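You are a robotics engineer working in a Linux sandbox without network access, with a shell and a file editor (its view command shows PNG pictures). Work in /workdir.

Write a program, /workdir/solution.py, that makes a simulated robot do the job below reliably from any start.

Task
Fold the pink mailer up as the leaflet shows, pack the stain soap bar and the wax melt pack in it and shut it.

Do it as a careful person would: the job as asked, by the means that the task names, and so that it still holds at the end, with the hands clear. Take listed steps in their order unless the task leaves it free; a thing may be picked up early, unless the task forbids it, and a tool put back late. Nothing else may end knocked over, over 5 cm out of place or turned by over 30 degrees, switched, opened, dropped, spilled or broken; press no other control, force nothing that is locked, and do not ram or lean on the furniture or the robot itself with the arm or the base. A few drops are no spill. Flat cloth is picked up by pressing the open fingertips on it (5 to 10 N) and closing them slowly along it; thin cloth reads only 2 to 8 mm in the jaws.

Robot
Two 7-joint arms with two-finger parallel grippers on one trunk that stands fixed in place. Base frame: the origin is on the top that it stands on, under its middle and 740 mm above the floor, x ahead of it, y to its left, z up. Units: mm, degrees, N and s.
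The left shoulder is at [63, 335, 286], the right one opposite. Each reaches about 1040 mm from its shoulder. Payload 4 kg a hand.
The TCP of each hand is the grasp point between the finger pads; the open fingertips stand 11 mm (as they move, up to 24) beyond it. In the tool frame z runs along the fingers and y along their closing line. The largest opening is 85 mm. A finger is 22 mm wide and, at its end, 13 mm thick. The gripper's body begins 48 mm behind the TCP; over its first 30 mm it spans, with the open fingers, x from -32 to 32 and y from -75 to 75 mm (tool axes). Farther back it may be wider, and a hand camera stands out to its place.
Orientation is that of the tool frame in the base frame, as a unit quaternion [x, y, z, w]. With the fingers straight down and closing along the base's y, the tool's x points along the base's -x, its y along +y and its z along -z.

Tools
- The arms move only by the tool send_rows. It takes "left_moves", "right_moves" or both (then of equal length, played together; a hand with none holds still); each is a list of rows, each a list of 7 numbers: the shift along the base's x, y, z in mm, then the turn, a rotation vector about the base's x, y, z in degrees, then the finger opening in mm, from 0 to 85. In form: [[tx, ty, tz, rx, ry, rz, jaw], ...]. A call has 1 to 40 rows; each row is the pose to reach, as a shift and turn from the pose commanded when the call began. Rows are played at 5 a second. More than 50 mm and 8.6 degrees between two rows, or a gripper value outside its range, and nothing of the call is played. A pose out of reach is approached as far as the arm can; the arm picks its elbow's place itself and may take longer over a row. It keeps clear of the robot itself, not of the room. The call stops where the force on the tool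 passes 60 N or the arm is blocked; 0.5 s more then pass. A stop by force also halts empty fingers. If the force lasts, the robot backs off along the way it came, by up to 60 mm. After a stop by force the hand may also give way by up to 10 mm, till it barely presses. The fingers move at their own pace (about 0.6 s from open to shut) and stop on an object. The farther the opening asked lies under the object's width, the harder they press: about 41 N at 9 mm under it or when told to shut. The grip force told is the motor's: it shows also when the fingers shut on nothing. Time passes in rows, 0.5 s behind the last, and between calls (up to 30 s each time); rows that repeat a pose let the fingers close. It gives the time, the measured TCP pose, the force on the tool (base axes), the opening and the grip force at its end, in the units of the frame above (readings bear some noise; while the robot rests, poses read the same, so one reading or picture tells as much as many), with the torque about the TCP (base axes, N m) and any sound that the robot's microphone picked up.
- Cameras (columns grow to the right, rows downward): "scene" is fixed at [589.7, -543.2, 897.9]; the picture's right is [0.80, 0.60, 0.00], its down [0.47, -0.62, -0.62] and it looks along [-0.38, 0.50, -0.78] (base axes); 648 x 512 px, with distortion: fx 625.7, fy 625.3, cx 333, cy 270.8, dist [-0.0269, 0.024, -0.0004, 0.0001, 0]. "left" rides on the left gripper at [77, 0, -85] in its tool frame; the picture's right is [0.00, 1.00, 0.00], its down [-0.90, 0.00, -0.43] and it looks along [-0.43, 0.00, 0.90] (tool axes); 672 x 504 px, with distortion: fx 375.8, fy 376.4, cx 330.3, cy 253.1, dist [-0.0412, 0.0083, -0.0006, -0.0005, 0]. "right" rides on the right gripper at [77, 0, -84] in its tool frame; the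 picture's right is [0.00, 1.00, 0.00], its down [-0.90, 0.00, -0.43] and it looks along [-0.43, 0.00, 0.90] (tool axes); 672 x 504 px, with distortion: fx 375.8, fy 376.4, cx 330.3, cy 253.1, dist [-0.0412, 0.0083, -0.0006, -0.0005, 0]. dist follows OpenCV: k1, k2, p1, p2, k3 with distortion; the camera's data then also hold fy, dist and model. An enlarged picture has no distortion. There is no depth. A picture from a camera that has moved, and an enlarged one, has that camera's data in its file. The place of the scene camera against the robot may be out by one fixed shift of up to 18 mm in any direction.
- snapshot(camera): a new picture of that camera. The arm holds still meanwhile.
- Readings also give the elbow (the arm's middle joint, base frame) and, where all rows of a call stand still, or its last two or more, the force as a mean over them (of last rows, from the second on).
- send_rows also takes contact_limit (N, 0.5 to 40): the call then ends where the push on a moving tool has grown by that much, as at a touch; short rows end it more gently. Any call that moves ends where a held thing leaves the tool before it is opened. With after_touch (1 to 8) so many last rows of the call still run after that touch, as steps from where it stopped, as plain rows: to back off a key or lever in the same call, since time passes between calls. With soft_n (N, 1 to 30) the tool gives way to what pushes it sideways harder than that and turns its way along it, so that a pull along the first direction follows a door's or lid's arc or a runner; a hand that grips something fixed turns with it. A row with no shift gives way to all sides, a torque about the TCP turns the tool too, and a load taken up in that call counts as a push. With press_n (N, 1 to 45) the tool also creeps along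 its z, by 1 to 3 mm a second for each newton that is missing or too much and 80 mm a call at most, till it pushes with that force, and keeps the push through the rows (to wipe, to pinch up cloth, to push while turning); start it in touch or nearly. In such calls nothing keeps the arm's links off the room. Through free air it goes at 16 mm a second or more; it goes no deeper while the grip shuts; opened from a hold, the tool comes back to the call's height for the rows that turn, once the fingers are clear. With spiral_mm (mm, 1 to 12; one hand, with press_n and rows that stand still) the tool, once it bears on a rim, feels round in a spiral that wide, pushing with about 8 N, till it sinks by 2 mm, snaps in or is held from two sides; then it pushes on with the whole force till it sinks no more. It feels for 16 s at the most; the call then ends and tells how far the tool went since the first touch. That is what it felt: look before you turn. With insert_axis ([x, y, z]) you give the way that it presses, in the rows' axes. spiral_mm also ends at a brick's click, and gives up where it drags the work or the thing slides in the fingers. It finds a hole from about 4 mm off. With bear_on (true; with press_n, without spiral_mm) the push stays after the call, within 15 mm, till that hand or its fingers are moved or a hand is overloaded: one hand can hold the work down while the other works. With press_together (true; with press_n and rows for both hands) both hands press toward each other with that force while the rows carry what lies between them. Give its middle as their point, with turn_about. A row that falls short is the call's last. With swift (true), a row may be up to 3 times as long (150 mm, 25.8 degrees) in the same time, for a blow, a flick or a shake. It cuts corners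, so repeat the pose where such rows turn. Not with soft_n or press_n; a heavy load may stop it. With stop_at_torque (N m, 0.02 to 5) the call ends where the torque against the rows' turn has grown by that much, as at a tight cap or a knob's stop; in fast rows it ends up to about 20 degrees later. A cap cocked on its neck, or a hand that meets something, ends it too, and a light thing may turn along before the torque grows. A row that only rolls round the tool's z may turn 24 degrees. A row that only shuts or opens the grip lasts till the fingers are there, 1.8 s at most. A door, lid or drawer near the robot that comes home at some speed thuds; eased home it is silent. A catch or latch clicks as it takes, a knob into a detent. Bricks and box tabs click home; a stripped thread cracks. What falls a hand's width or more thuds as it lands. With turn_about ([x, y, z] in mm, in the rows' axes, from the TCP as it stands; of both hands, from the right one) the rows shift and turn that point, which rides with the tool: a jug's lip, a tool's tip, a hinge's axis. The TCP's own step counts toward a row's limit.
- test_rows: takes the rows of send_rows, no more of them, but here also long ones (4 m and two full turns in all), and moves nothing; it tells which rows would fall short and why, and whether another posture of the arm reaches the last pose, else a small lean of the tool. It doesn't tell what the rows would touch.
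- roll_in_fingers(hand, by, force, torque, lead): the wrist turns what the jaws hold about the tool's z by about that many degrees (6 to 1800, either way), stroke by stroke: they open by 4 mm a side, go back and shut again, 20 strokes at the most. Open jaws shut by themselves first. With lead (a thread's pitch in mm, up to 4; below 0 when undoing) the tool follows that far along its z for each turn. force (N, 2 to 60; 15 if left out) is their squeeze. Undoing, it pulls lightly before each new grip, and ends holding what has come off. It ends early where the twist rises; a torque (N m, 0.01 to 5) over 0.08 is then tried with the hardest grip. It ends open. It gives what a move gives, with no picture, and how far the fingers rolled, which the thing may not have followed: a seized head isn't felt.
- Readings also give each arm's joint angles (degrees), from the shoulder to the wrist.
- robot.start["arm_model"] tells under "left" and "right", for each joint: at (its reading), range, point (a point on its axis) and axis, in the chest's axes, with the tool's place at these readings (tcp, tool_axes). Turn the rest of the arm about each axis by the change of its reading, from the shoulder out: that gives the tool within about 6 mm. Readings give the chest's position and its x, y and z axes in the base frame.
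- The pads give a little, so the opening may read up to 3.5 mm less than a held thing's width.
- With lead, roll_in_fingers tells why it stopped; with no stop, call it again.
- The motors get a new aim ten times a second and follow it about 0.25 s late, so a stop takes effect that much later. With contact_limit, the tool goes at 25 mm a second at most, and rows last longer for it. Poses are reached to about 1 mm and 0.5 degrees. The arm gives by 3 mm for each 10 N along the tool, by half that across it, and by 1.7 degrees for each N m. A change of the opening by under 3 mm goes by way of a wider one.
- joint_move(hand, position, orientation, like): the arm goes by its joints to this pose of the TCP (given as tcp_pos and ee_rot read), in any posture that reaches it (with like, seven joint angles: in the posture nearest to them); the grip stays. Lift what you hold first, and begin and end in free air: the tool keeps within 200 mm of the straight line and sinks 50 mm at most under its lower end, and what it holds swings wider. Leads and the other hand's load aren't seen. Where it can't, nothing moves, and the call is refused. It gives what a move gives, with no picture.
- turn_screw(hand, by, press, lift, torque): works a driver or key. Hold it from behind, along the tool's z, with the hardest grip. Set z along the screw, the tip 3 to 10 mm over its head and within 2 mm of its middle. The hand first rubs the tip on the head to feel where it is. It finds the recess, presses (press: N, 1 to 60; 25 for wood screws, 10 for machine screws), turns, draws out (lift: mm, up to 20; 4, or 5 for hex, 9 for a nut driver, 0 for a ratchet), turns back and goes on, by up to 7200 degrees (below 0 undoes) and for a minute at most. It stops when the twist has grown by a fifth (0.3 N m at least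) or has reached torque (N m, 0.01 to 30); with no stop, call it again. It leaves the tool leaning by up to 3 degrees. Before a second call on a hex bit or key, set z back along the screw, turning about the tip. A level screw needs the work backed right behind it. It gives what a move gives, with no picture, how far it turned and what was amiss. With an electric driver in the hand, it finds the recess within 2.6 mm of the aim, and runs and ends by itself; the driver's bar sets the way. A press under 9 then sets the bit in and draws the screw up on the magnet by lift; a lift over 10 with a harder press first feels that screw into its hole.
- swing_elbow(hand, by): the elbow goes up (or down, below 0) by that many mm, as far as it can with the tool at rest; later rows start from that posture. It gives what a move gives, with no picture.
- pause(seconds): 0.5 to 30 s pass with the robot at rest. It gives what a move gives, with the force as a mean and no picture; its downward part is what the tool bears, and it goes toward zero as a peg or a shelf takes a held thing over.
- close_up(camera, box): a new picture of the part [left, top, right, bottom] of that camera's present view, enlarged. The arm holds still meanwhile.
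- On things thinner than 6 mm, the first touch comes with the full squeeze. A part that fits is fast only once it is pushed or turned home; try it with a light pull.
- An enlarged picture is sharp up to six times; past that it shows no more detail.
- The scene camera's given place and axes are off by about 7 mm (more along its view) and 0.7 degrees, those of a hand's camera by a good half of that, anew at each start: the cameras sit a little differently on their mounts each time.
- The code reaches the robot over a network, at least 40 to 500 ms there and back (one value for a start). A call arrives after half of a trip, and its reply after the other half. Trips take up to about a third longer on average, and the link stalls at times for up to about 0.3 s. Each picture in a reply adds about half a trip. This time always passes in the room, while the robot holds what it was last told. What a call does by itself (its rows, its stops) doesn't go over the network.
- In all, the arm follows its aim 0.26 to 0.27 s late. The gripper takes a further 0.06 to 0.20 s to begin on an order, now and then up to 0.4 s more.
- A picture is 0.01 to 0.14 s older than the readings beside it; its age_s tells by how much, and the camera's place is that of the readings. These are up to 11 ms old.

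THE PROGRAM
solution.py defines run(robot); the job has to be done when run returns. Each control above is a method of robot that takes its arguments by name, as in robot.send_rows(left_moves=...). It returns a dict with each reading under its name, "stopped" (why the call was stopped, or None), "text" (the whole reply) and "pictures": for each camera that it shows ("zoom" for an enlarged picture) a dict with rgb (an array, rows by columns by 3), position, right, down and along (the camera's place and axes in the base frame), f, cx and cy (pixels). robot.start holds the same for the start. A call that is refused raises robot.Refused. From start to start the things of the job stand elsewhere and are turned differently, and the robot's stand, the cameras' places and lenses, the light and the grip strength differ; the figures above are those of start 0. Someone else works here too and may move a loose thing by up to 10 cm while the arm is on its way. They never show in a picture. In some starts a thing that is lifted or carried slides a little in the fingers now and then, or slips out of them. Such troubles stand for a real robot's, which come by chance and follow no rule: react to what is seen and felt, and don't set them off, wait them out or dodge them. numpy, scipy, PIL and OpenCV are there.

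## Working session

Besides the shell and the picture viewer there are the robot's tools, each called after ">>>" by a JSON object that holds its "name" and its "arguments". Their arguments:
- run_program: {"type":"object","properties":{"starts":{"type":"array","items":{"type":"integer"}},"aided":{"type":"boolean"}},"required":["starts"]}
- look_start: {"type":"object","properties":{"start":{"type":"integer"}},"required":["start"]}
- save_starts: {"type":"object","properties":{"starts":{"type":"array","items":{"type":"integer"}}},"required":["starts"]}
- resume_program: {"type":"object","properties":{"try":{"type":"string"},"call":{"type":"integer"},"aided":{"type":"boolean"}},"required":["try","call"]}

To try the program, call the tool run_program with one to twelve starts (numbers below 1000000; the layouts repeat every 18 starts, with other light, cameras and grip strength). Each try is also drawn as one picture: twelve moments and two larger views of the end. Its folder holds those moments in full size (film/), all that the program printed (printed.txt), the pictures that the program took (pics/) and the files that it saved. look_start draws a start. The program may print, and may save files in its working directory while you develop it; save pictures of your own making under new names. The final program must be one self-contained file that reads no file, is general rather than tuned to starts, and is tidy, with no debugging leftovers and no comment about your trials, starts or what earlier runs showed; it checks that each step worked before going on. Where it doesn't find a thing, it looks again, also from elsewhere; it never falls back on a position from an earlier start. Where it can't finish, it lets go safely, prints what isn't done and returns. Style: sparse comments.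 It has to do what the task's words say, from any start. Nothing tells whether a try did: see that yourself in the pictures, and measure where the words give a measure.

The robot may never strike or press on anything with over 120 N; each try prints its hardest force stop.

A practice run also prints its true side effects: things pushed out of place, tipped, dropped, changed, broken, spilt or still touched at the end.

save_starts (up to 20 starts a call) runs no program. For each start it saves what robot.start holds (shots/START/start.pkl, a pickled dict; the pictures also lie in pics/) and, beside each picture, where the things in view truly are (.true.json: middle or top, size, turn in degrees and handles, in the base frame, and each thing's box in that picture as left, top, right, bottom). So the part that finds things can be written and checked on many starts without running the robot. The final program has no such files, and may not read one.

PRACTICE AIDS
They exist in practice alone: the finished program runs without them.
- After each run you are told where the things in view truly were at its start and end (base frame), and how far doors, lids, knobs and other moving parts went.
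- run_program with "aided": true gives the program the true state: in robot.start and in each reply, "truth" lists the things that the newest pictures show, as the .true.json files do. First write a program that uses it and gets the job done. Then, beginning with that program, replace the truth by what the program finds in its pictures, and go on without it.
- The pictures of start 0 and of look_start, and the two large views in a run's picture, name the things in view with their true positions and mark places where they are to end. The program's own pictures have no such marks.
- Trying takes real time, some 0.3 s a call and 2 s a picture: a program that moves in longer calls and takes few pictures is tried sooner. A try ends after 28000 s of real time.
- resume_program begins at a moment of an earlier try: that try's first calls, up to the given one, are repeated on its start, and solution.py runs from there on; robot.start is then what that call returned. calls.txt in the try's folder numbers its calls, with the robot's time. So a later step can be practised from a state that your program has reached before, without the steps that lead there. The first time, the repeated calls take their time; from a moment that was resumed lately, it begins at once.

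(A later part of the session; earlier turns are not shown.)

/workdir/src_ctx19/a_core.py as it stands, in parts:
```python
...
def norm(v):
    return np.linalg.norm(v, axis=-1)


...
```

View /workdir/runs/097_start216/film.png

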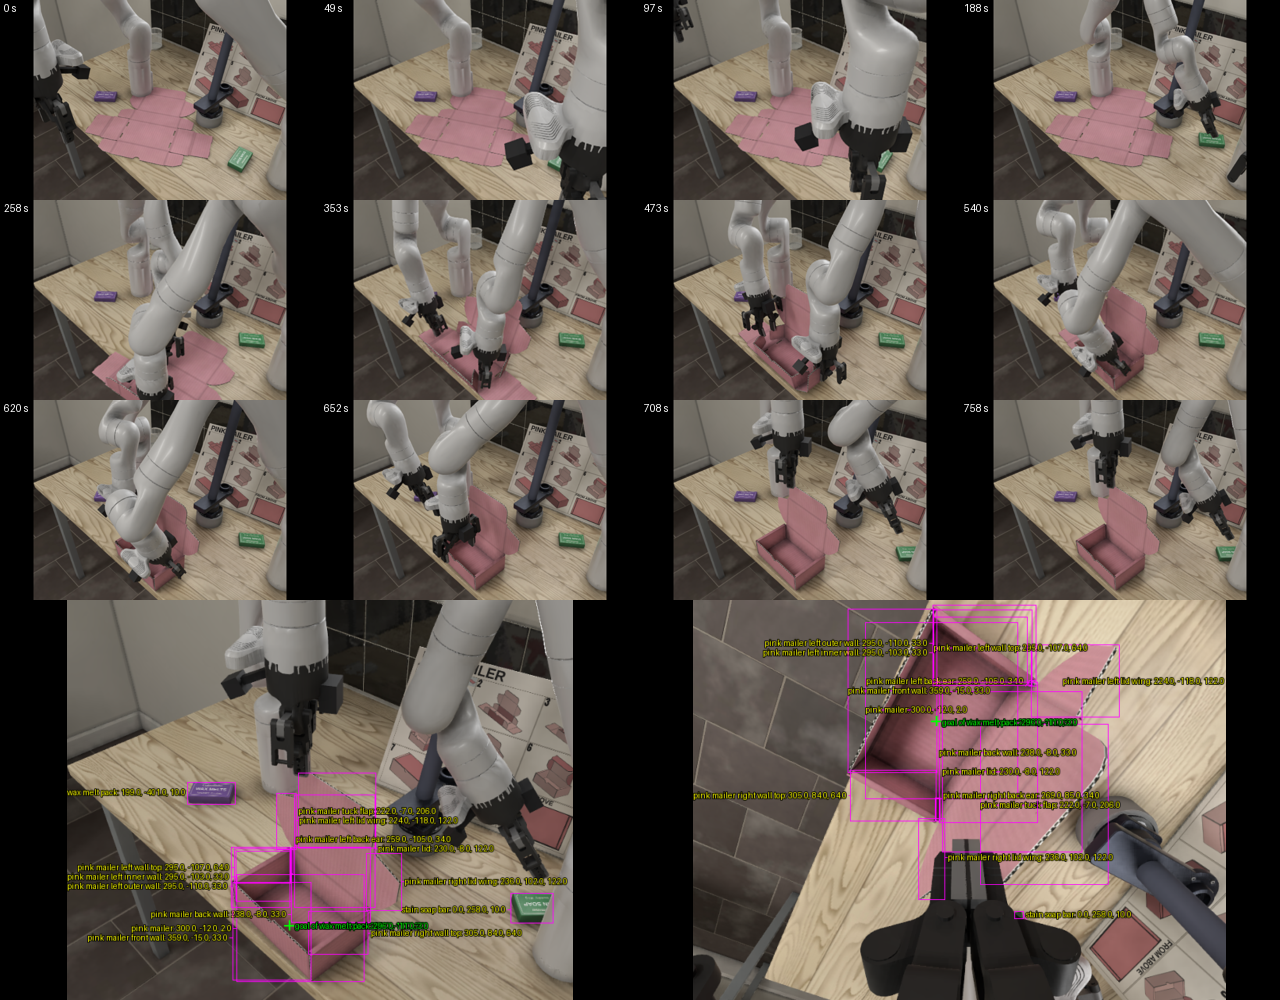

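```bash
cd /workdir && cat src/e_job.py
```

```text
# ---------------------------------------------------------------- the job

IN_FRONT = np.array([300, 0, 90])
AROUND = [(560, 330), (80, 520), (120, 150), (380, 680)]
GOOD_DOUBT = np.r_[10, 10, 12, 0, 0, 0, 0]


def apart(a, b):
    """How far two places differ, a degree counting as three mm."""
    difference = (np.asarray(a) - b)[..., :3]
    return norm(difference[..., :2]) + 3 * np.abs(wrap(difference[..., 2]))


class Job:
    def __init__(self, robot):
        self.arms, self.eyes = Arms(robot), Eyes()
        self.mailer = Thing("pink mailer", "pink", mailer_panels(), 3)
        self.goods = [block("stain soap bar", "green", 85, 50, 19), block("wax melt pack", "purple", 90, 50, 20)]
        self.planner = Planner(self.arms, [self.mailer, *self.goods])
        self.hands = left, right = [Hand(name, self.planner) for name in HANDS]
        left.other, right.other = right, left
        self.stations, self.swept, self.carrier, self.packed = {}, NOTHING, None, []
        self.begun, self.creased = set(), set()
        self.front_plans, self.stalled, self.traction, self.shunned, self.unpinched = [], [], 0.7, NOTHING, 0

    # ------------------------------------------------------------ looking

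    def picture(self, camera):
        shot = self.arms.call("snapshot", camera=camera)["pictures"][camera]
        return Picture(camera, shot, joined(STAND, *map(self.arms.body, HANDS)))

    def watch(self, hands, spot, height=300, roll=None):
        """Takes the best placed of these hands to where its camera looks down on this spot."""
        def wish(x, y, z, heading, turned):
            miss = vec(x, y) - (0.35 * z - 45)[:, None] * vec(cos(heading), sin(heading)) - spot[:2]
            return norm(miss) ** 2 / 40 + (z - height) ** 2 / 8 + (0 if roll is None else (turned - roll) ** 2 / 5)

        alone, standing = len(hands) > 1, self.planner.standing()
        goals = [(*self.planner.free_pose(h, wish, standing if alone else joined(standing, self.arms.body(OTHER[h]))), h) for h in hands]
        goal, _, hand = min(goals, key=lambda option: option[1] + squeeze(SIGN[option[2]] * option[0][0][1], -80) / 20)
        self.planner.travel(hand, goal, goal[0][2], alone=alone)

    def survey(self):
        """Maps the room, finds the three things, and finds from the flat mailer how the cameras sit."""
        def scan(hand):
            pictures.append(self.picture(hand))
            p, R, jaw = self.arms.aim[hand]
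            steps = [(p + shift * R[:, 1], R, jaw) for shift in (50, -50)]
            self.arms.go({hand: [max(steps, key=lambda pose: self.planner.spare(hand, pose, self.arms.body(OTHER[hand])))]}, rest=1)
            clouds.append((stereo(pictures[-1], self.picture(hand)), pictures[-1].position))

        clouds, visited = [(NOTHING[0], UP)], joined(*map(self.arms.body, HANDS))
        self.planner.room = Room(clouds, visited)
        for spots in ([None, *AROUND[:2]], AROUND[::-1]):
            pictures = []
            for spot in spots:
                for hand in HANDS:
                    if spot:
                        self.watch([hand], np.array(spot) * [1, SIGN[hand]], 320)
                    scan(hand)
                pictures.append(self.picture("scene"))
                self.planner.room = Room(clouds, visited)
            self.eyes.spot(self.mailer, pictures)
            middle = self.mailer.frame.world(vec(0, 50, 0))
            for hand in sorted(HANDS, key=lambda h: SIGN[h] * middle[1]):
                waiting = self.arms.aim[hand]
                for roll in (100, 0, -100):
                    self.watch([hand], middle, 290, roll * SIGN[hand])
                    scan(hand)
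                self.planner.travel(hand, waiting, 290)
            self.eyes.spot(self.mailer, pictures)
            if self.eyes.refine(self.mailer, pictures, np.r_[20, 20, 5, 0 * self.mailer.state[3:]], True)[0] > 0.8:
                break
        else:
            raise Failed("the pink mailer was not found")
        for good in self.goods:
            if not self.find(good, pictures):
                self.seek(good)
        self.planner.room = Room(clouds, visited, joined(*[thing.balls() for thing in self.planner.things]))

    def find(self, good, pictures, nearby=False, least=0.5):
        if nearby:
            self.eyes.match(good, pictures, GOOD_DOUBT)
        else:
            self.eyes.spot(good, pictures)
        share, doubt = self.eyes.refine(good, [picture for picture in pictures if self.eyes.shows(picture, good)], GOOD_DOUBT)
        return share > least and doubt[:2].max() < 4

    def seek(self, good):
        """Looks for a good from three sides where it was last, and then all around."""
        views = [(good.state[:2].copy(), roll) for roll in (None, 100, -100)]
        for spot, roll in views + [(np.array([x, s * y]), None) for x, y in AROUND for s in (1, -1)]:
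            with suppress(Failed):
                self.watch(HANDS, spot, 240, roll)
            pictures = [self.picture(camera) for camera in CAMERAS]
            if any(self.find(good, some) for some in (pictures, pictures[:1], pictures[1:2])):
                return
        raise Failed(f"the {good.name} was not found")

    def views(self, attempt):
        """Pictures of the mailer. Later attempts leave out a camera that is too near it, and send an idle hand over it and back."""
        cameras = [hand.name for hand in self.hands if not (hand.hold and attempt % 2)] + ["scene"]
        idle = [hand.name for hand in self.hands if attempt > 1 and hand.idle()]
        if not idle:
            return [self.picture(camera) for camera in cameras]
        hand = idle[attempt % len(idle)]
        waiting = self.arms.aim[hand]
        with suppress(Failed):
            self.watch([hand], self.mailer.frame.origin, 280)
        pictures = [self.picture(camera) for camera in cameras]
        self.planner.travel(hand, waiting, 200)
        return pictures

    def look(self, folds=()):
        """Finds the mailer again. folds are the angles that the last step should have left."""
        mailer, folds = self.mailer, dict(folds)
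        before, expected = mailer.state, mailer.per_panel(folds, mailer.state)
        springy = {panel: 3 for panel in ("front", "back", "lid", "flap", "left wing", "right wing") if mailer[panel]}
        doubt = mailer.per_panel({**springy, **dict.fromkeys(folds, 12)}, np.r_[8, 8, 3, 0 * before[3:]])
        folded, moved = np.r_[1.5, 1.5, 0.5, np.maximum(1.5 * doubt, 7 * (before != 0))[3:]], np.r_[40, 40, 10, doubt[3:]]
        for attempt in range(4):
            pictures, fits = self.views(attempt), []
            for spreads in ([doubt], [folded], [moved, doubt]):
                mailer.state = expected
                for spread in spreads:
                    self.eyes.match(mailer, pictures, spread, before)
                fits.append((*self.eyes.refine(mailer, pictures, np.maximum(doubt, spread)), mailer.state))
                if fits[-1][0] > 0.85:
                    break
            share, left, mailer.state = max(fits, key=lambda fit: fit[0])
            if share > 0.74 - 0.04 * attempt and left[:2].max() < 2 + attempt / 2:
                return pictures
        raise Failed("the pink mailer was not recognised")

    # ------------------------------------------------------------ placing the mailer

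    def card(self, *shapes):
        flat = 0 * self.mailer.state
        return thinned((np.array([self.mailer.outline(self.mailer.per_panel(shape, flat)) for shape in shapes]), np.array(5.0)), 28)

    def loose_goods(self):
        return joined(NOTHING, *[good.balls() for good in self.goods if good not in self.packed])

    def roles(self, places, step):
        """The cost of a step at these places with either hand leading."""
        return np.array([sum(self.planner.strain(places, hand if leading else OTHER[hand], poses, hold) for leading, poses, hold in STAGES[step])
                         for hand in HANDS])

    def leader(self, step, place=None):
        return self.hands[self.roles([self.mailer.state[:3] if place is None else place], step).argmin()]

    def station_cost(self, name):
        steps, shapes, rests = STATIONS[name]
        card = self.card(*shapes)
        return lambda places: self.planner.crowding(places, card, rests) + sum(self.roles(places, step).min(0) for step in steps)

    def plan_front(self, tolerable=500):
        """Where and with which hand the front wall is lifted, the finger's poses at its edge, and the other hand's hold."""
        def place_cost(places):
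            frames = Frame(*columns(places))
            pinches = [planner.spare(hand, frames.place(stacked([front_pinch(heading)(d, 6, jaw) for d, jaw in ((14, 70), (0, 0))]), SIGN[hand])).min(-1)
                       for hand, heading in product(HANDS, (0, 180))]
            way = np.max([planner.crowding(here + (places - here) * share, blank, rests) for share in (0.3, 0.6, 1)], 0)
            way_out = gap((frames.world(wall[0]) + vec([[0], [60], [120]], 0, 0)[:, None], wall[1]), STAND).min(0)
            tried = sum(squeeze(apart(places, goal), 45) for goal in self.stalled) * (apart(places, here) > 1)
            return (squeeze(np.max(pinches, 0)) + planner.crowding(places, wall, rests) + squeeze(way_out) + tried / 4
                    + 3 * np.maximum(way - planner.crowding([here], blank, rests), 0) + 0.8 * apart(places, here))

        def hands_cost(hand, points):
            heading, u, hold_u, hold_heading, *lean = points[:, 3:].T
            frames, at = Frame(*points[:, :3].T), front_edge(u, heading)
            first, last = (frames.place(at(*spot), hand.side) for spot in ((70, 0), (-16, 26)))
            hold = frames.place(tip(hold_u, 25, 3, hold_heading, lean), -hand.side)
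            spares = [planner.spare(hand.name, first), planner.spare(hand.name, last), *[planner.spare(hand.other.name, raised(hold, up)) for up in (0, 60)]]
            return (squeeze(np.array(spares)).sum(0) + 3 * squeeze(between(arm_balls(hand.name, last), arm_balls(hand.other.name, hold)), 12)
                    + 10 * squeeze(20 - np.abs(np.abs(u) - 50), 0) + (u + hold_u) ** 2 / 60 + norm(vec(*lean)) ** 2 / 8
                    + squeeze(planner.room.support(first[0]), 10) / 10)

        planner, here, rests = self.planner, self.mailer.state[:3], [(0, 25)]
        blank, wall = self.card({}), self.card({"front": 60}, {"front": 110})
        wall = tuple(part[wall[0][:, 2] > 10] for part in wall)
        options = grid((-90, 90), (-40, 40), [0], (80, -100), (-12, 12), [12])
        for shifts, earlier in (([0], []), (range(-300, 301, 50), self.front_plans)):
            places = here + grid(shifts, shifts, shifts) * [1, 1, 0.35]
            starts = earlier + [[*place, *option] for place in places[place_cost(places).argsort()[:150]] for option in options]
            spread = np.r_[np.array([25, 25, 8]) * (len(shifts) > 1), 0, 15, 20, 35, 6, 5]
            plans = [(*search(lambda x: place_cost(x[:, :3]) + hands_cost(hand, x), starts, spread, 14), hand) for hand in self.hands]
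            (*place, heading, u, hold_u, hold_heading, lean_u, lean_v), least, hand = min(plans, key=lambda plan: plan[1])
            if least < tolerable:
                break
        self.front_plans = [plan[0] for plan in plans]
        return np.array(place), hand, front_edge(u, heading), tip(hold_u, 25, 3, hold_heading, (lean_u, lean_v))

    def plan_carry(self, start, goal, shape, avoid):
        """The cost, the hand, the heading of its pinch on the front wall, and the mailer's way from place to place."""
        plans, wanted = [], self.carrier or (self.leader("back", goal), 180)
        for hand, heading in [wanted, *[option for option in product(self.hands, (180, 0)) if option != wanted]]:
            at = front_pinch(heading)
            path, cost = self.planner.slide(hand.name, at(0, 6, 0), start, goal, self.card({**shape, "front": 90}), avoid)
            if self.carrier != (hand, heading):
                cost += squeeze(self.planner.spare(hand.name, Frame(*start).place(at(14, 12, 70), hand.side)))
            plans.append((cost + 200 * bool(plans), hand, heading, path))
            if plans[0][0] < 300:
                break
        return min(plans, key=lambda plan: plan[0])

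    def plan(self):
        """Chooses the stations, and notes what the card and the hands will sweep on the way."""
        def best_place(near, *names, shunned=()):
            def cost(places):
                return sum(costs[name](places) for name in names) + 0.7 * apart(places, near) + sum(squeeze(apart(places, p), 120) for p in shunned)

            return search(cost, np.r_[grid(range(230, 480, 35), range(-400, 401, 40), range(20, 170, 18)), [near]], (20, 25, 8), 14, 40, 5)[0]

        costs = {name: self.station_cost(name) for name in STATIONS}
        start, bench, tilts, bodies = self.plan_front()[0], IN_FRONT, {}, [self.mailer.balls()]
        for names in (["walls", "ears", "sides"], ["bend", "shut"]):
            shared = best_place(bench, *names)
            for name in names:
                self.stations[name] = shared if costs[name]([shared]) < 100 else best_place(shared, name)
            bench = self.stations["sides"]
        while len(tilts) < 3 and min(tilts.values(), default=np.inf) > 2000:
            place = best_place(bench, "tilt", shunned=tilts)
            tilts[tuple(place)] = costs["tilt"]([place])[0] + self.plan_carry(start, place, {}, NOTHING)[0]
        self.stations["tilt"] = np.array(min(tilts, key=tilts.get))
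        for (name, (steps, shapes, _)), shape in zip(STATIONS.items(), ({}, {"back": 55}, {"back": 72}, {"back": 72}, TRAY, TRAY)):
            _, hand, heading, path = self.plan_carry(start, self.stations[name], shape, NOTHING)
            frames, start, card = Frame(*columns(path)), self.stations[name], self.card(shape)
            bodies += [(frames.world(card[0]), card[1]), hand_balls(frames.place(front_pinch(heading)(14, 6, 70), hand.side))]
            poses = stacked([pose for step in steps for _, poses, hold in STAGES[step] for pose in (*poses, hold)])
            bodies += [hand_balls(Frame(*start).place(poses, side)) for side in (1, -1)]
        self.swept = joined(*map(thinned, bodies))

    def plan_drag(self, path):
        """For each hand the spot of the flat mailer that it presses on along this path, leaning away where its shoulder is near."""
        spots = np.r_[grid((-60, 0, 60), range(-60, 241, 60)), grid((-180, -120, 120, 180), [0]), grid((-105, 105), (90, 190))]
        u, v, heading = np.array([[*spot, heading] for spot in spots for heading in range(0, 360, 45)]).T
        frames, costs, grips = Frame(*columns(path)), [], []
        for hand in HANDS:
            away = vec(u, v) - Frame(*path[len(path) // 2]).local(SHOULDER[hand])[:2]
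            lean = np.clip((350 - norm(away)) / 5.4, 0, 22)
            grips.append(tip(u, v, 3, heading, away.T * lean / norm(away)))
            poses = frames.place(grips[-1])
< truncated lines 244-319 >
...   """The cost, the hand, its grip in the good's frame and its lean; with the box's state, for a grip that can be lowered into it."""
        way, lean, aside = grid((0, 180), *((range(-30, 36, 5), (-8, 0, 8)) if box is None else (range(10, 26, 5), [0]))).T
        grips = tip(0, 0, 9 + np.abs(aside) / 3, way, (lean * cos(way), aside), 50)
        avoid = joined(self.planner.standing(good, self.mailer), self.mailer.balls(box))
        costs = self.grasp_costs(good.state[:3], grips, tuple(part[avoid[0][:, 2] > 8] for part in avoid)) + (lean - 18) ** 2 / 10 + aside ** 2
        h, k = np.unravel_index(costs.argmin(), costs.shape)
        return costs[h, k], self.hands[h], (grips[0][k], grips[1][k], 0), lean[k]

    def pick(self, good, packing):
        for _ in range(3):
            _, hand, grip, lean = self.plan_grasp(good, self.mailer.state if packing else None)
            planned, above = good.state.copy(), opened(raised(good.frame.place(grip), 55), 78)
            self.planner.travel(hand.name, above, 90, alone=True)
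            if not self.find(good, [self.picture(hand.name)], nearby=True):
                good.state = planned
                self.seek(good)
            elif apart(good.state, planned) < 40:
                break
        else:
            raise Failed(f"the {good.name} did not stay in its place")
        pose = hand.mailer.frame.seen_from(opened(good.frame.place(grip), 78), hand.side)
        hand.move(raised(pose, 40))
        hand.move(pose, step=5, contact_limit=10)
        hand.grip(0)
        hand.move(raised(hand.aim, 35), carrying=True)
        require(hand.carries(), f"the {good.name} was not caught")
        return hand, grip, lean

    def park(self, good):
        """Sets a good down out of the way, where it can be picked up for packing."""
        def cost(places):
            down = self.grasp_costs(places, stacked([grip]), standing)[HANDS.index(hand.name), :, 0]
            up = self.grasp_costs(places, later, joined(others, tray)).min((0, 2))
            near = gap((vec(*places.T[:2], 10)[:, None], np.array([50.0])), joined(self.swept, others))
            return down + up + 2 * squeeze(near, 45) + self.planner.crowding(places, shape, [(45, 45), (-45, -45), (45, -45), (-45, 45)]) + norm(places[:, :2] - good.state[:2]) / 4

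        hand, grip, _ = self.pick(good, False)
        standing, others = self.planner.standing(good), self.planner.standing(good, self.mailer)
        tray, shape = self.mailer.balls(self.finished_tray()), good.balls(np.r_[0, 0, 0, good.state[3:]])
        later = tip(0, 0, 9, np.array([0, 180]), (np.array([18, -18]), 0), 50)
        place = search(cost, grid(range(0, 600, 50), range(-700, 701, 50), range(0, 360, 60)), (30, 30, 25))[0]
        pose = Frame(*place).place(grip)
        self.planner.travel(hand.name, raised(pose, 30), 50, good, alone=True)
        good.state[:3] = place
        self.set_down(hand, hand.mailer.frame.seen_from(raised(pose, -1), hand.side), 75, 55)
        require(self.find(good, [self.picture(hand.name), self.picture("scene")], nearby=True), f"the {good.name} was lost")

    def set_down(self, hand, pose, jaw, then_up):
        require(hand.carries(), "a good slid out of the fingers")
        hand.move(raised(pose, 26), carrying=True)
        self.arms.go({hand.name: [hand.world(pose)]}, step=5, rest=1, carrying=True, contact_limit=12)
        hand.grip(jaw)
        hand.move(raised(hand.aim, then_up))

    def finished_tray(self):
        return self.mailer.per_panel(TRAY, np.r_[self.stations["bend"], 0 * self.mailer.state[3:]])

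    def clear(self, good):
        if gap(good.balls(), self.swept) < 8 or self.plan_grasp(good, self.finished_tray())[0] > 500:
            self.park(good)

    def inside(self, good):
        u, v, _ = self.mailer.frame.local(good.frame.origin)
        return abs(u) < 80 and abs(v) < 50

    def pack(self, good):
        if self.inside(good):
            return
        if self.plan_grasp(good, self.mailer.state)[0] > 700:
            self.park(good)
        hand, _, lean = self.pick(good, True)
        side = -np.sign(self.mailer.frame.local(self.packed[0].frame.origin)[0]) * hand.side if self.packed else 1
        hand.travel(in_slot(side, 105, lean), 100, load=good, alone=True)
        good.state[:3] = *hand.world(in_slot(side, 14, 0))[0][:2], self.mailer.state[2] + 90
        self.look()
        hand.move(in_slot(side, 105, lean), carrying=True)
        self.set_down(hand, in_slot(side, 14, lean), 57, 100)
        require(self.find(good, self.look(), nearby=True, least=0.35) and self.inside(good), f"the {good.name} is not in the mailer")

    # ------------------------------------------------------------ the leaflet's steps

    def raise_front(self):
        for tolerable in (500, *range(150, 800, 40)):
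            place, hand, at, hold = self.plan_front(tolerable)
            if apart(place, self.mailer.state[:3]) > 1:
                self.drag(place)
                continue
            hand.other.travel(raised(hold, 60), 120, alone=True)
            hand.travel(at(90, 80), 120)
            self.look()
            if apart(place, self.mailer.state[:3]) < 25:
                place = self.mailer.state[:3].copy()
                hand.other.bear(hold, 35, 0, (0, -8))
                self.look()
                if apart(place, self.mailer.state[:3]) < 20:
                    break
                hand.other.lift(90)
        else:
            raise Failed("the mailer could not be put where its front wall is in reach")
        for _ in range(3):
            if self.mailer["front"] > 15 or lift_edge(hand, at, 62, 0, (16, 19)):
                break
            self.look({"front": 10})
        push_over(hand, at, 62, 16)
        hand.other.lift(90)

    def raise_back(self):
        if self.mailer["back"] < 40:
            for _ in range(2):
                self.bring("tilt")
                self.take(self.leader("back"), 180)
            tilt_floor(self.carrier[0])

    def hold_strip(self, hand):
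        """This hand holds its side's strip down; the other lets go and looks on."""
        if self.carrier and self.carrier[0] is hand:
            self.hold_strip(hand.other)
        if not hand.hold:
            hand.bear(STRIP_HOLD, 38, 120)
            self.release()
            if hand.other.hold:
                hand.other.lift()
            hand.other.travel(LOOKOUT, 100)
            self.look()

    def square_walls(self):
        self.bring("walls")
        hand = self.leader("walls")
        self.hold_strip(hand.other)
        if self.mailer["back"] < 66:
            overbend_back(hand)
        overbend_front(hand)
        hand.travel(LOOKOUT, 100)

    def turn_ears(self, hand):
        self.bring("ears")
        self.hold_strip(hand.other)
        fold_ears(hand)
        hand.travel(LOOKOUT, 100)

    def crease(self, hand, folds=()):
        """Creases this hand's side, which may lie half raised if it was begun before."""
        hand.travel(LOOKOUT, 100)
        self.look({**dict(folds), **{f"{hand.name} {panel}": 15 for panel in ("outer", "top", "inner") if hand in self.begun}})
        self.begun.add(hand)
        self.arms.heard = ""
        crease_side(hand)
        self.creased.add(hand)

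    def first_side(self, hand):
        if hand not in self.creased:
            self.bring("sides")
            if self.carrier:
                self.hold_strip(self.carrier[0].other)
            hand.other.bear(FLOOR_HOLD, 35, pull=(-6, 0))
            if hand.hold:
                hand.lift()
            self.crease(hand)
            hand.other.lift(90)
            self.look({f"{hand.name} outer": 45, f"{hand.name} top": 45, f"{hand.name} inner": 8})
            clamp_walls(hand.other)
            self.look({"front": 88, "back": 88})
            free_side(hand)
        else:
            hand.travel(BESIDE, 135)
            ears = np.mean([self.mailer[f"{hand.other.name} {wall} ear"] for wall in ("front", "back")])
            clamp_walls(hand.other, np.interp(ears, [48, 62], [115, 105]))
        self.lock_side(hand)
        hand.other.lift(50)
        hand.other.travel(LOOKOUT, 100)

    def second_side(self, hand):
        if hand not in self.creased:
            hand.other.bear(WALL_HOLD, 32, 85)
            flatten_ears(hand)
            hand.other.bear(INNER_HOLD, 35, 85, (-6, 0))
            self.crease(hand, {f"{hand.name} {wall} ear": 90 for wall in ("front", "back")})
            free_side(hand)
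        else:
            hand.travel(BESIDE, 135)
        hand.other.bear(WALL_HOLD, 25, 85)
        self.lock_side(hand)
        self.end_holds(60)
        for each in self.hands:
            each.travel(LOOKOUT, 100)

    def lock_side(self, hand):
        for _ in range(2):
            if self.mailer[hand.name + " outer"] < 80:
                self.look({f"{hand.name} outer": 45, f"{hand.name} top": 28, f"{hand.name} inner": 22})
                self.arms.heard = ""
            roll_side(hand)
            self.look({f"{hand.name} {panel}": TRAY[panel.split()[-1]] for panel in ("outer", "top", "inner", "front ear", "back ear")})
            if self.mailer[hand.name + " outer"] > 80:
                break
            hand.move(raised(hand.aim, 60), BESIDE)
        else:
            raise Failed("a side sprang open")
        hand.bear(SEAT_HOLD, 36, 85)
        require(self.arms.clicked(), "the tabs of a side did not click home")

    def square_front(self):
        """A pinch sets the front wall upright, where the locked sides then hold it."""
        self.bring("bend")
        if not self.carrier:
            self.take(*self.plan_carry(self.mailer.state[:3], self.stations["bend"], TRAY, self.loose_goods())[1:3])
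        self.release()

    def place_tray(self, station):
        self.bring(station)
        self.release()

    def hold_corner(self, hand):
        if not hand.hold:
            if hand.other.hold:
                hand.other.lift(50)
            hand.other.travel(raised(LOOKOUT, 60), 100, alone=True)
            hand.bear(CORNER_HOLD, 25)
            self.look()

    def bend_wing(self, hand):
        self.hold_corner(hand.other)
        fold_wing(hand)
        hand.move(raised(LOOKOUT, 80))

    def bend_flap(self, hand):
        self.hold_corner(hand.other)
        fold_flap(hand)
        hand.other.lift(50)
        hand.other.move(tip(170, -45, 120, -90, (8, -20)))

    def shut(self):
        if self.mailer["lid"] < 80:
            tuck_wings(self.hands)
            self.look({"lid": 52, "wing": 88})
            tuck_flap(self.leader("tuck"))
        for hand in self.hands:
            hand.travel(raised(LOOKOUT, 40), 130, avoid=self.mailer.balls(self.mailer.per_panel(SHUT, self.mailer.state)))
        self.arms.call("pause", seconds=3)

    # ------------------------------------------------------------ the whole

    def let_go(self, keep_pinch=False):
        """Opens the fingers where they hold something and draws the hands up. A kept pinch stops the half folded mailer tipping back."""
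        if not (keep_pinch and self.carrier and self.carrier[0].pinches() and self.carrier[0].pose[0][2] < 45):
            self.carrier = None
        for hand in [self.carrier[0].other.name] if self.carrier else HANDS:
            p, R, jaw = self.arms.pose(hand)
            if jaw > 40 and self.arms.state[hand + "_grasp_force"] > 5 and self.planner.room.support(p) > 30:
                self.arms.go({hand: [(p * [1, 1, 0] + 20 * UP, R, 0)]}, step=5, carrying=True, contact_limit=8)
                p, R, jaw = self.arms.pose(hand)
            jaw = min(jaw + 20, 85) if jaw > 1.5 else 0
            self.arms.go({hand: [(p, R, jaw)]}, rest=1)
            back = p - 40 * R[:, 2], R, jaw
            self.planner.go({hand: [reachable(hand, pose) for pose in (back, raised(back, max(120 - back[0][2], 0)))]}, step=15)
            self.arms.aim[hand] = opened(self.arms.pose(hand), jaw)
        for hand in self.hands:
            hand.hold, hand.strain = None, np.zeros(3)

    def fold(self, step, folds, slack, *args):
        """Repeats a step till its panels stand within slack of these angles."""
        for _ in range(3):
            try:
                step(*args)
                self.look(folds)
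                if all(self.mailer[panel] > angle - slack for panel, angle in folds.items()):
                    return
                trouble = Failed("the card sprang back")
            except Failed as failure:
                trouble = failure
                self.let_go(keep_pinch=True)
                self.look({panel: (self.mailer[panel] + angle) / 2 for panel, angle in folds.items()})
        raise trouble

    def handle(self, step, good):
        for tries_left in (3, 2, 1, 0):
            try:
                return step(good)
            except Failed:
                if not tries_left:
                    raise
                self.let_go()
                self.look()
                self.seek(good)

    def steps(self):
        """Does the job, and names each part before it begins."""
        yield "finding the things"
        self.survey()
        self.plan()
        yield "making room for the mailer"
        for good in self.goods:
            self.handle(self.clear, good)
        yield "raising the front and the back wall"
        self.fold(self.raise_front, {"front": 52}, 16)
        self.fold(self.raise_back, {"back": 55}, 17)
        self.fold(self.square_walls, {"front": 75, "back": 75}, 11)
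        yield "turning the ears in"
        first = self.leader("walls")
        for hand in (first, first.other):
            self.fold(self.turn_ears, {f"{hand.name} {wall} ear": 68 for wall in ("front", "back")}, 22, hand)
        yield "rolling the side walls"
        first = self.leader("sides", self.stations["sides"])
        for step, hand in ((self.first_side, first), (self.second_side, first.other)):
            self.fold(step, {f"{hand.name} outer": 90, "front": 86, "back": 86}, 22, hand)
        self.fold(self.square_front, {}, 0)
        yield "packing the goods"
        for good in self.goods:
            self.handle(self.pack, good)
            self.packed.append(good)
            self.planner.things.remove(good)
        yield "folding the wings and the tuck flap"
        self.fold(self.place_tray, {}, 0, "bend")
        last = self.leader("flap")
        for hand in (last.other, last):
            self.fold(self.bend_wing, {f"{hand.name} wing": 51}, 20, hand)
        self.fold(self.bend_flap, {"flap": 47, "lid": 7}, 20, last)
        yield "shutting the lid"
        self.fold(self.place_tray, {}, 0, "shut")
        self.fold(self.shut, SHUT, 8)


def run(robot):
    job, part = Job(robot), None
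    try:
        for part in job.steps():
            print(part)
        print("The mailer is packed and shut.")
    except Exception as trouble:
        print(f"Not done from {part} on: {trouble}.")
        with suppress(Failed, robot.Refused):
            job.let_go()
```

```bash
cd /workdir && cat > dev/inside.py <<'EOF'
import sys, glob, cv2, numpy as np
tiles=[]
for run in sys.argv[2:]:
    files=sorted(glob.glob(run+'/pics/*.png'), key=lambda f:int(f.split('/')[-1].split('_')[0]))
    best=None
    for f in files[int(len(files)*0.7):]:
        im=cv2.imread(f); h=cv2.cvtColor(cv2.GaussianBlur(im,(5,5),0),cv2.COLOR_BGR2HSV)
        g=(h[...,0]>45)&(h[...,0]<90)&(h[...,1]>70)&(h[...,2]>25)
        p=(h[...,0]>125)&(h[...,0]<155)&(h[...,1]>70)&(h[...,2]>25)
        if min(g.sum(),p.sum())>500:
            cg,cp=np.median(np.argwhere(g),0),np.median(np.argwhere(p),0)
            if np.linalg.norm(cg-cp)<220: best=(f,im,(cg+cp)/2)
    if best is None:
        t=np.zeros((240,240,3),np.uint8); name='none'
    else:
        f,im,c=best; im=cv2.copyMakeBorder(im,200,200,200,200,cv2.BORDER_CONSTANT); y,x=(c+200).astype(int)
        t=cv2.resize(im[y-180:y+180,x-180:x+180],(240,240),interpolation=cv2.INTER_AREA); name=f.split('/')[-1][:-4]+'/'+files[-1].split('/')[-1].split('_')[0]
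    cv2.putText(t,run.split('start')[-1]+' '+name,(4,16),0,0.5,(0,255,255),1)
    tiles.append(t)
while len(tiles)%6: tiles.append(np.zeros((240,240,3),np.uint8))
cv2.imwrite(sys.argv[1],np.vstack([np.hstack(tiles[i:i+6]) for i in range(0,len(tiles),6)]))
EOF
python3 dev/inside.py /tmp/inside_096.png runs/096_start2?? runs/097_start2?? && echo ok; sed -n 244,320p src/e_job.py
```

```text
ok
            costs.append((squeeze(self.planner.spare(hand, poses, self.shunned), 32) + squeeze(self.planner.room.support(poses[0]))).max(0)
                         + lean + np.abs(wrap(path[0, 2] + heading - bearing(self.arms.aim[hand][1][:, 0]))) / 10)
        costs = costs[0][:, None] + costs[1] + squeeze(norm(vec(u, v)[:, None] - vec(u, v)), 230) / 20
        pairs = np.unravel_index(costs.ravel().argsort()[:2500], costs.shape)
        arms = [arm_balls(hand, Frame(*columns(path[::7])).place((p[k], R[k], 0))) for hand, (p, R, _), k in zip(HANDS, grips, pairs)]
        best = (costs[pairs] + squeeze(between(*arms), 35).max(0)).argmin()
        return {hand: (p[k[best]], R[k[best]], 0) for hand, (p, R, _), k in zip(HANDS, grips, pairs)}

    def drag(self, goal):
        """Draws the flat mailer toward this place under two fingertips, allowing for their slipping on it."""
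        here = self.mailer.state[:3].copy()
        way = np.r_[goal[:2] - here[:2], wrap(goal[2] - here[2])]
        path = here + way * np.linspace(0, min(1 / self.traction, 150 / apart(goal, here)), 8)[:, None]
        grips = self.plan_drag(path)
        for hand, grip in grips.items():
            self.planner.travel(hand, raised(self.mailer.frame.place(grip), 10), 100, alone=hand == "left")
        paths = {hand: [reachable(hand, Frame(*place).place(raised(grip, -7))) for place in path] for hand, grip in grips.items()}
        trouble = self.arms.go({hand: poses[:1] for hand, poses in paths.items()}, step=6, rest=1) or self.planner.go(paths, step=7, rest=1)
        pressed = np.array([self.arms.pose(hand)[0] for hand in HANDS]), np.full(2, -30.0)
        require(not self.planner.go({hand: [reachable(hand, raised(self.arms.aim[hand], 105))] for hand in HANDS}), "the hands could not be lifted")
        self.mailer.state[:3] = here + (path[-1] - here) * (0.25 if trouble else 0.8 * self.traction)
        self.look()
        share = apart(self.mailer.state[:3], here) / apart(path[-1], here)
        self.traction = np.clip(share, 0.25, 0.7)
        if trouble or share < 0.06:
            self.shunned = joined(self.shunned, pressed)
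        if share < 0.06:
            self.stalled.append(goal)

    def take(self, hand, heading):
        """Pinches the front wall with this hand."""
        if self.carrier != (hand, heading):
            self.release()
            self.end_holds(90)
            pinch_wall(hand, front_pinch(heading, 22 if self.packed else 4), 100, alone=True)
            self.carrier, self.unpinched = (hand, heading), self.mailer["front"]
            self.look({"front": 90})

    def release(self):
        if self.carrier:
            hand, self.carrier = self.carrier[0], None
            hand.grip(85)
            hand.move(raised(hand.aim, 90))
            self.look({"front": self.unpinched})

    def end_holds(self, height):
        for hand in self.hands:
            if hand.hold:
                hand.lift(height)

    def bring(self, station):
        """Carries the mailer to this station by its front wall, unless it is nearly there."""
        cost = self.station_cost(station)([self.mailer.state[:3], self.stations[station]])
        if cost[0] < cost[1] + 150 and apart(self.mailer.state[:3], self.stations[station]) < (20 if self.carrier else 60):
            return
        shape = {panel: self.mailer[panel] for panel in list(self.mailer.index)[1:]}
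        _, hand, heading, path = self.plan_carry(self.mailer.state[:3], self.stations[station], shape, self.loose_goods())
        self.take(hand, heading)
        path += (self.mailer.state[:3] - path[0]) * np.linspace(1, 0, len(path))[:, None]
        poses, card = Frame(*path.T).place(hand.aim, hand.side), self.card(shape)
        swept = [arm_balls(hand.name, raised(opened(poses, 85), up)) for up in (0, 90)] + [(Frame(*columns(path)).world(card[0]), card[1])]
        self.planner.make_way(hand.other.name, joined(*map(thinned, swept)))
        trouble = self.planner.go({hand.name: unstacked(reachable(hand.name, poses))}, step=40)
        self.mailer.state[:3] = min(path, key=lambda place: norm(Frame(*place).place(front_pinch(heading)(0, 6, 0), hand.side)[0] - self.arms.pose(hand.name)[0]))
        require(not trouble and hand.pinches(), "the mailer was lost on its way")
        self.look()

    # ------------------------------------------------------------ moving the goods

    def grasp_costs(self, places, grips, avoid):
        poses = opened(Frame(*columns(places)).place(grips), 78)
        return np.array([squeeze(self.planner.spare(hand, poses, avoid)) + squeeze(self.planner.spare(hand, raised(poses, 55), avoid))
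                         + norm(poses[0] - SHOULDER[hand]) / 5 for hand in HANDS])

    def plan_grasp(self, good, box=None):
        """The cost, the hand, its grip in the good's frame and its lean; with the box's state, for a grip that can be lowered into it."""
        way, lean, aside = grid((0, 180), *((range(-30, 36, 5), (-8, 0, 8)) if box is None else (range(10, 26, 5), [0]))).T
```

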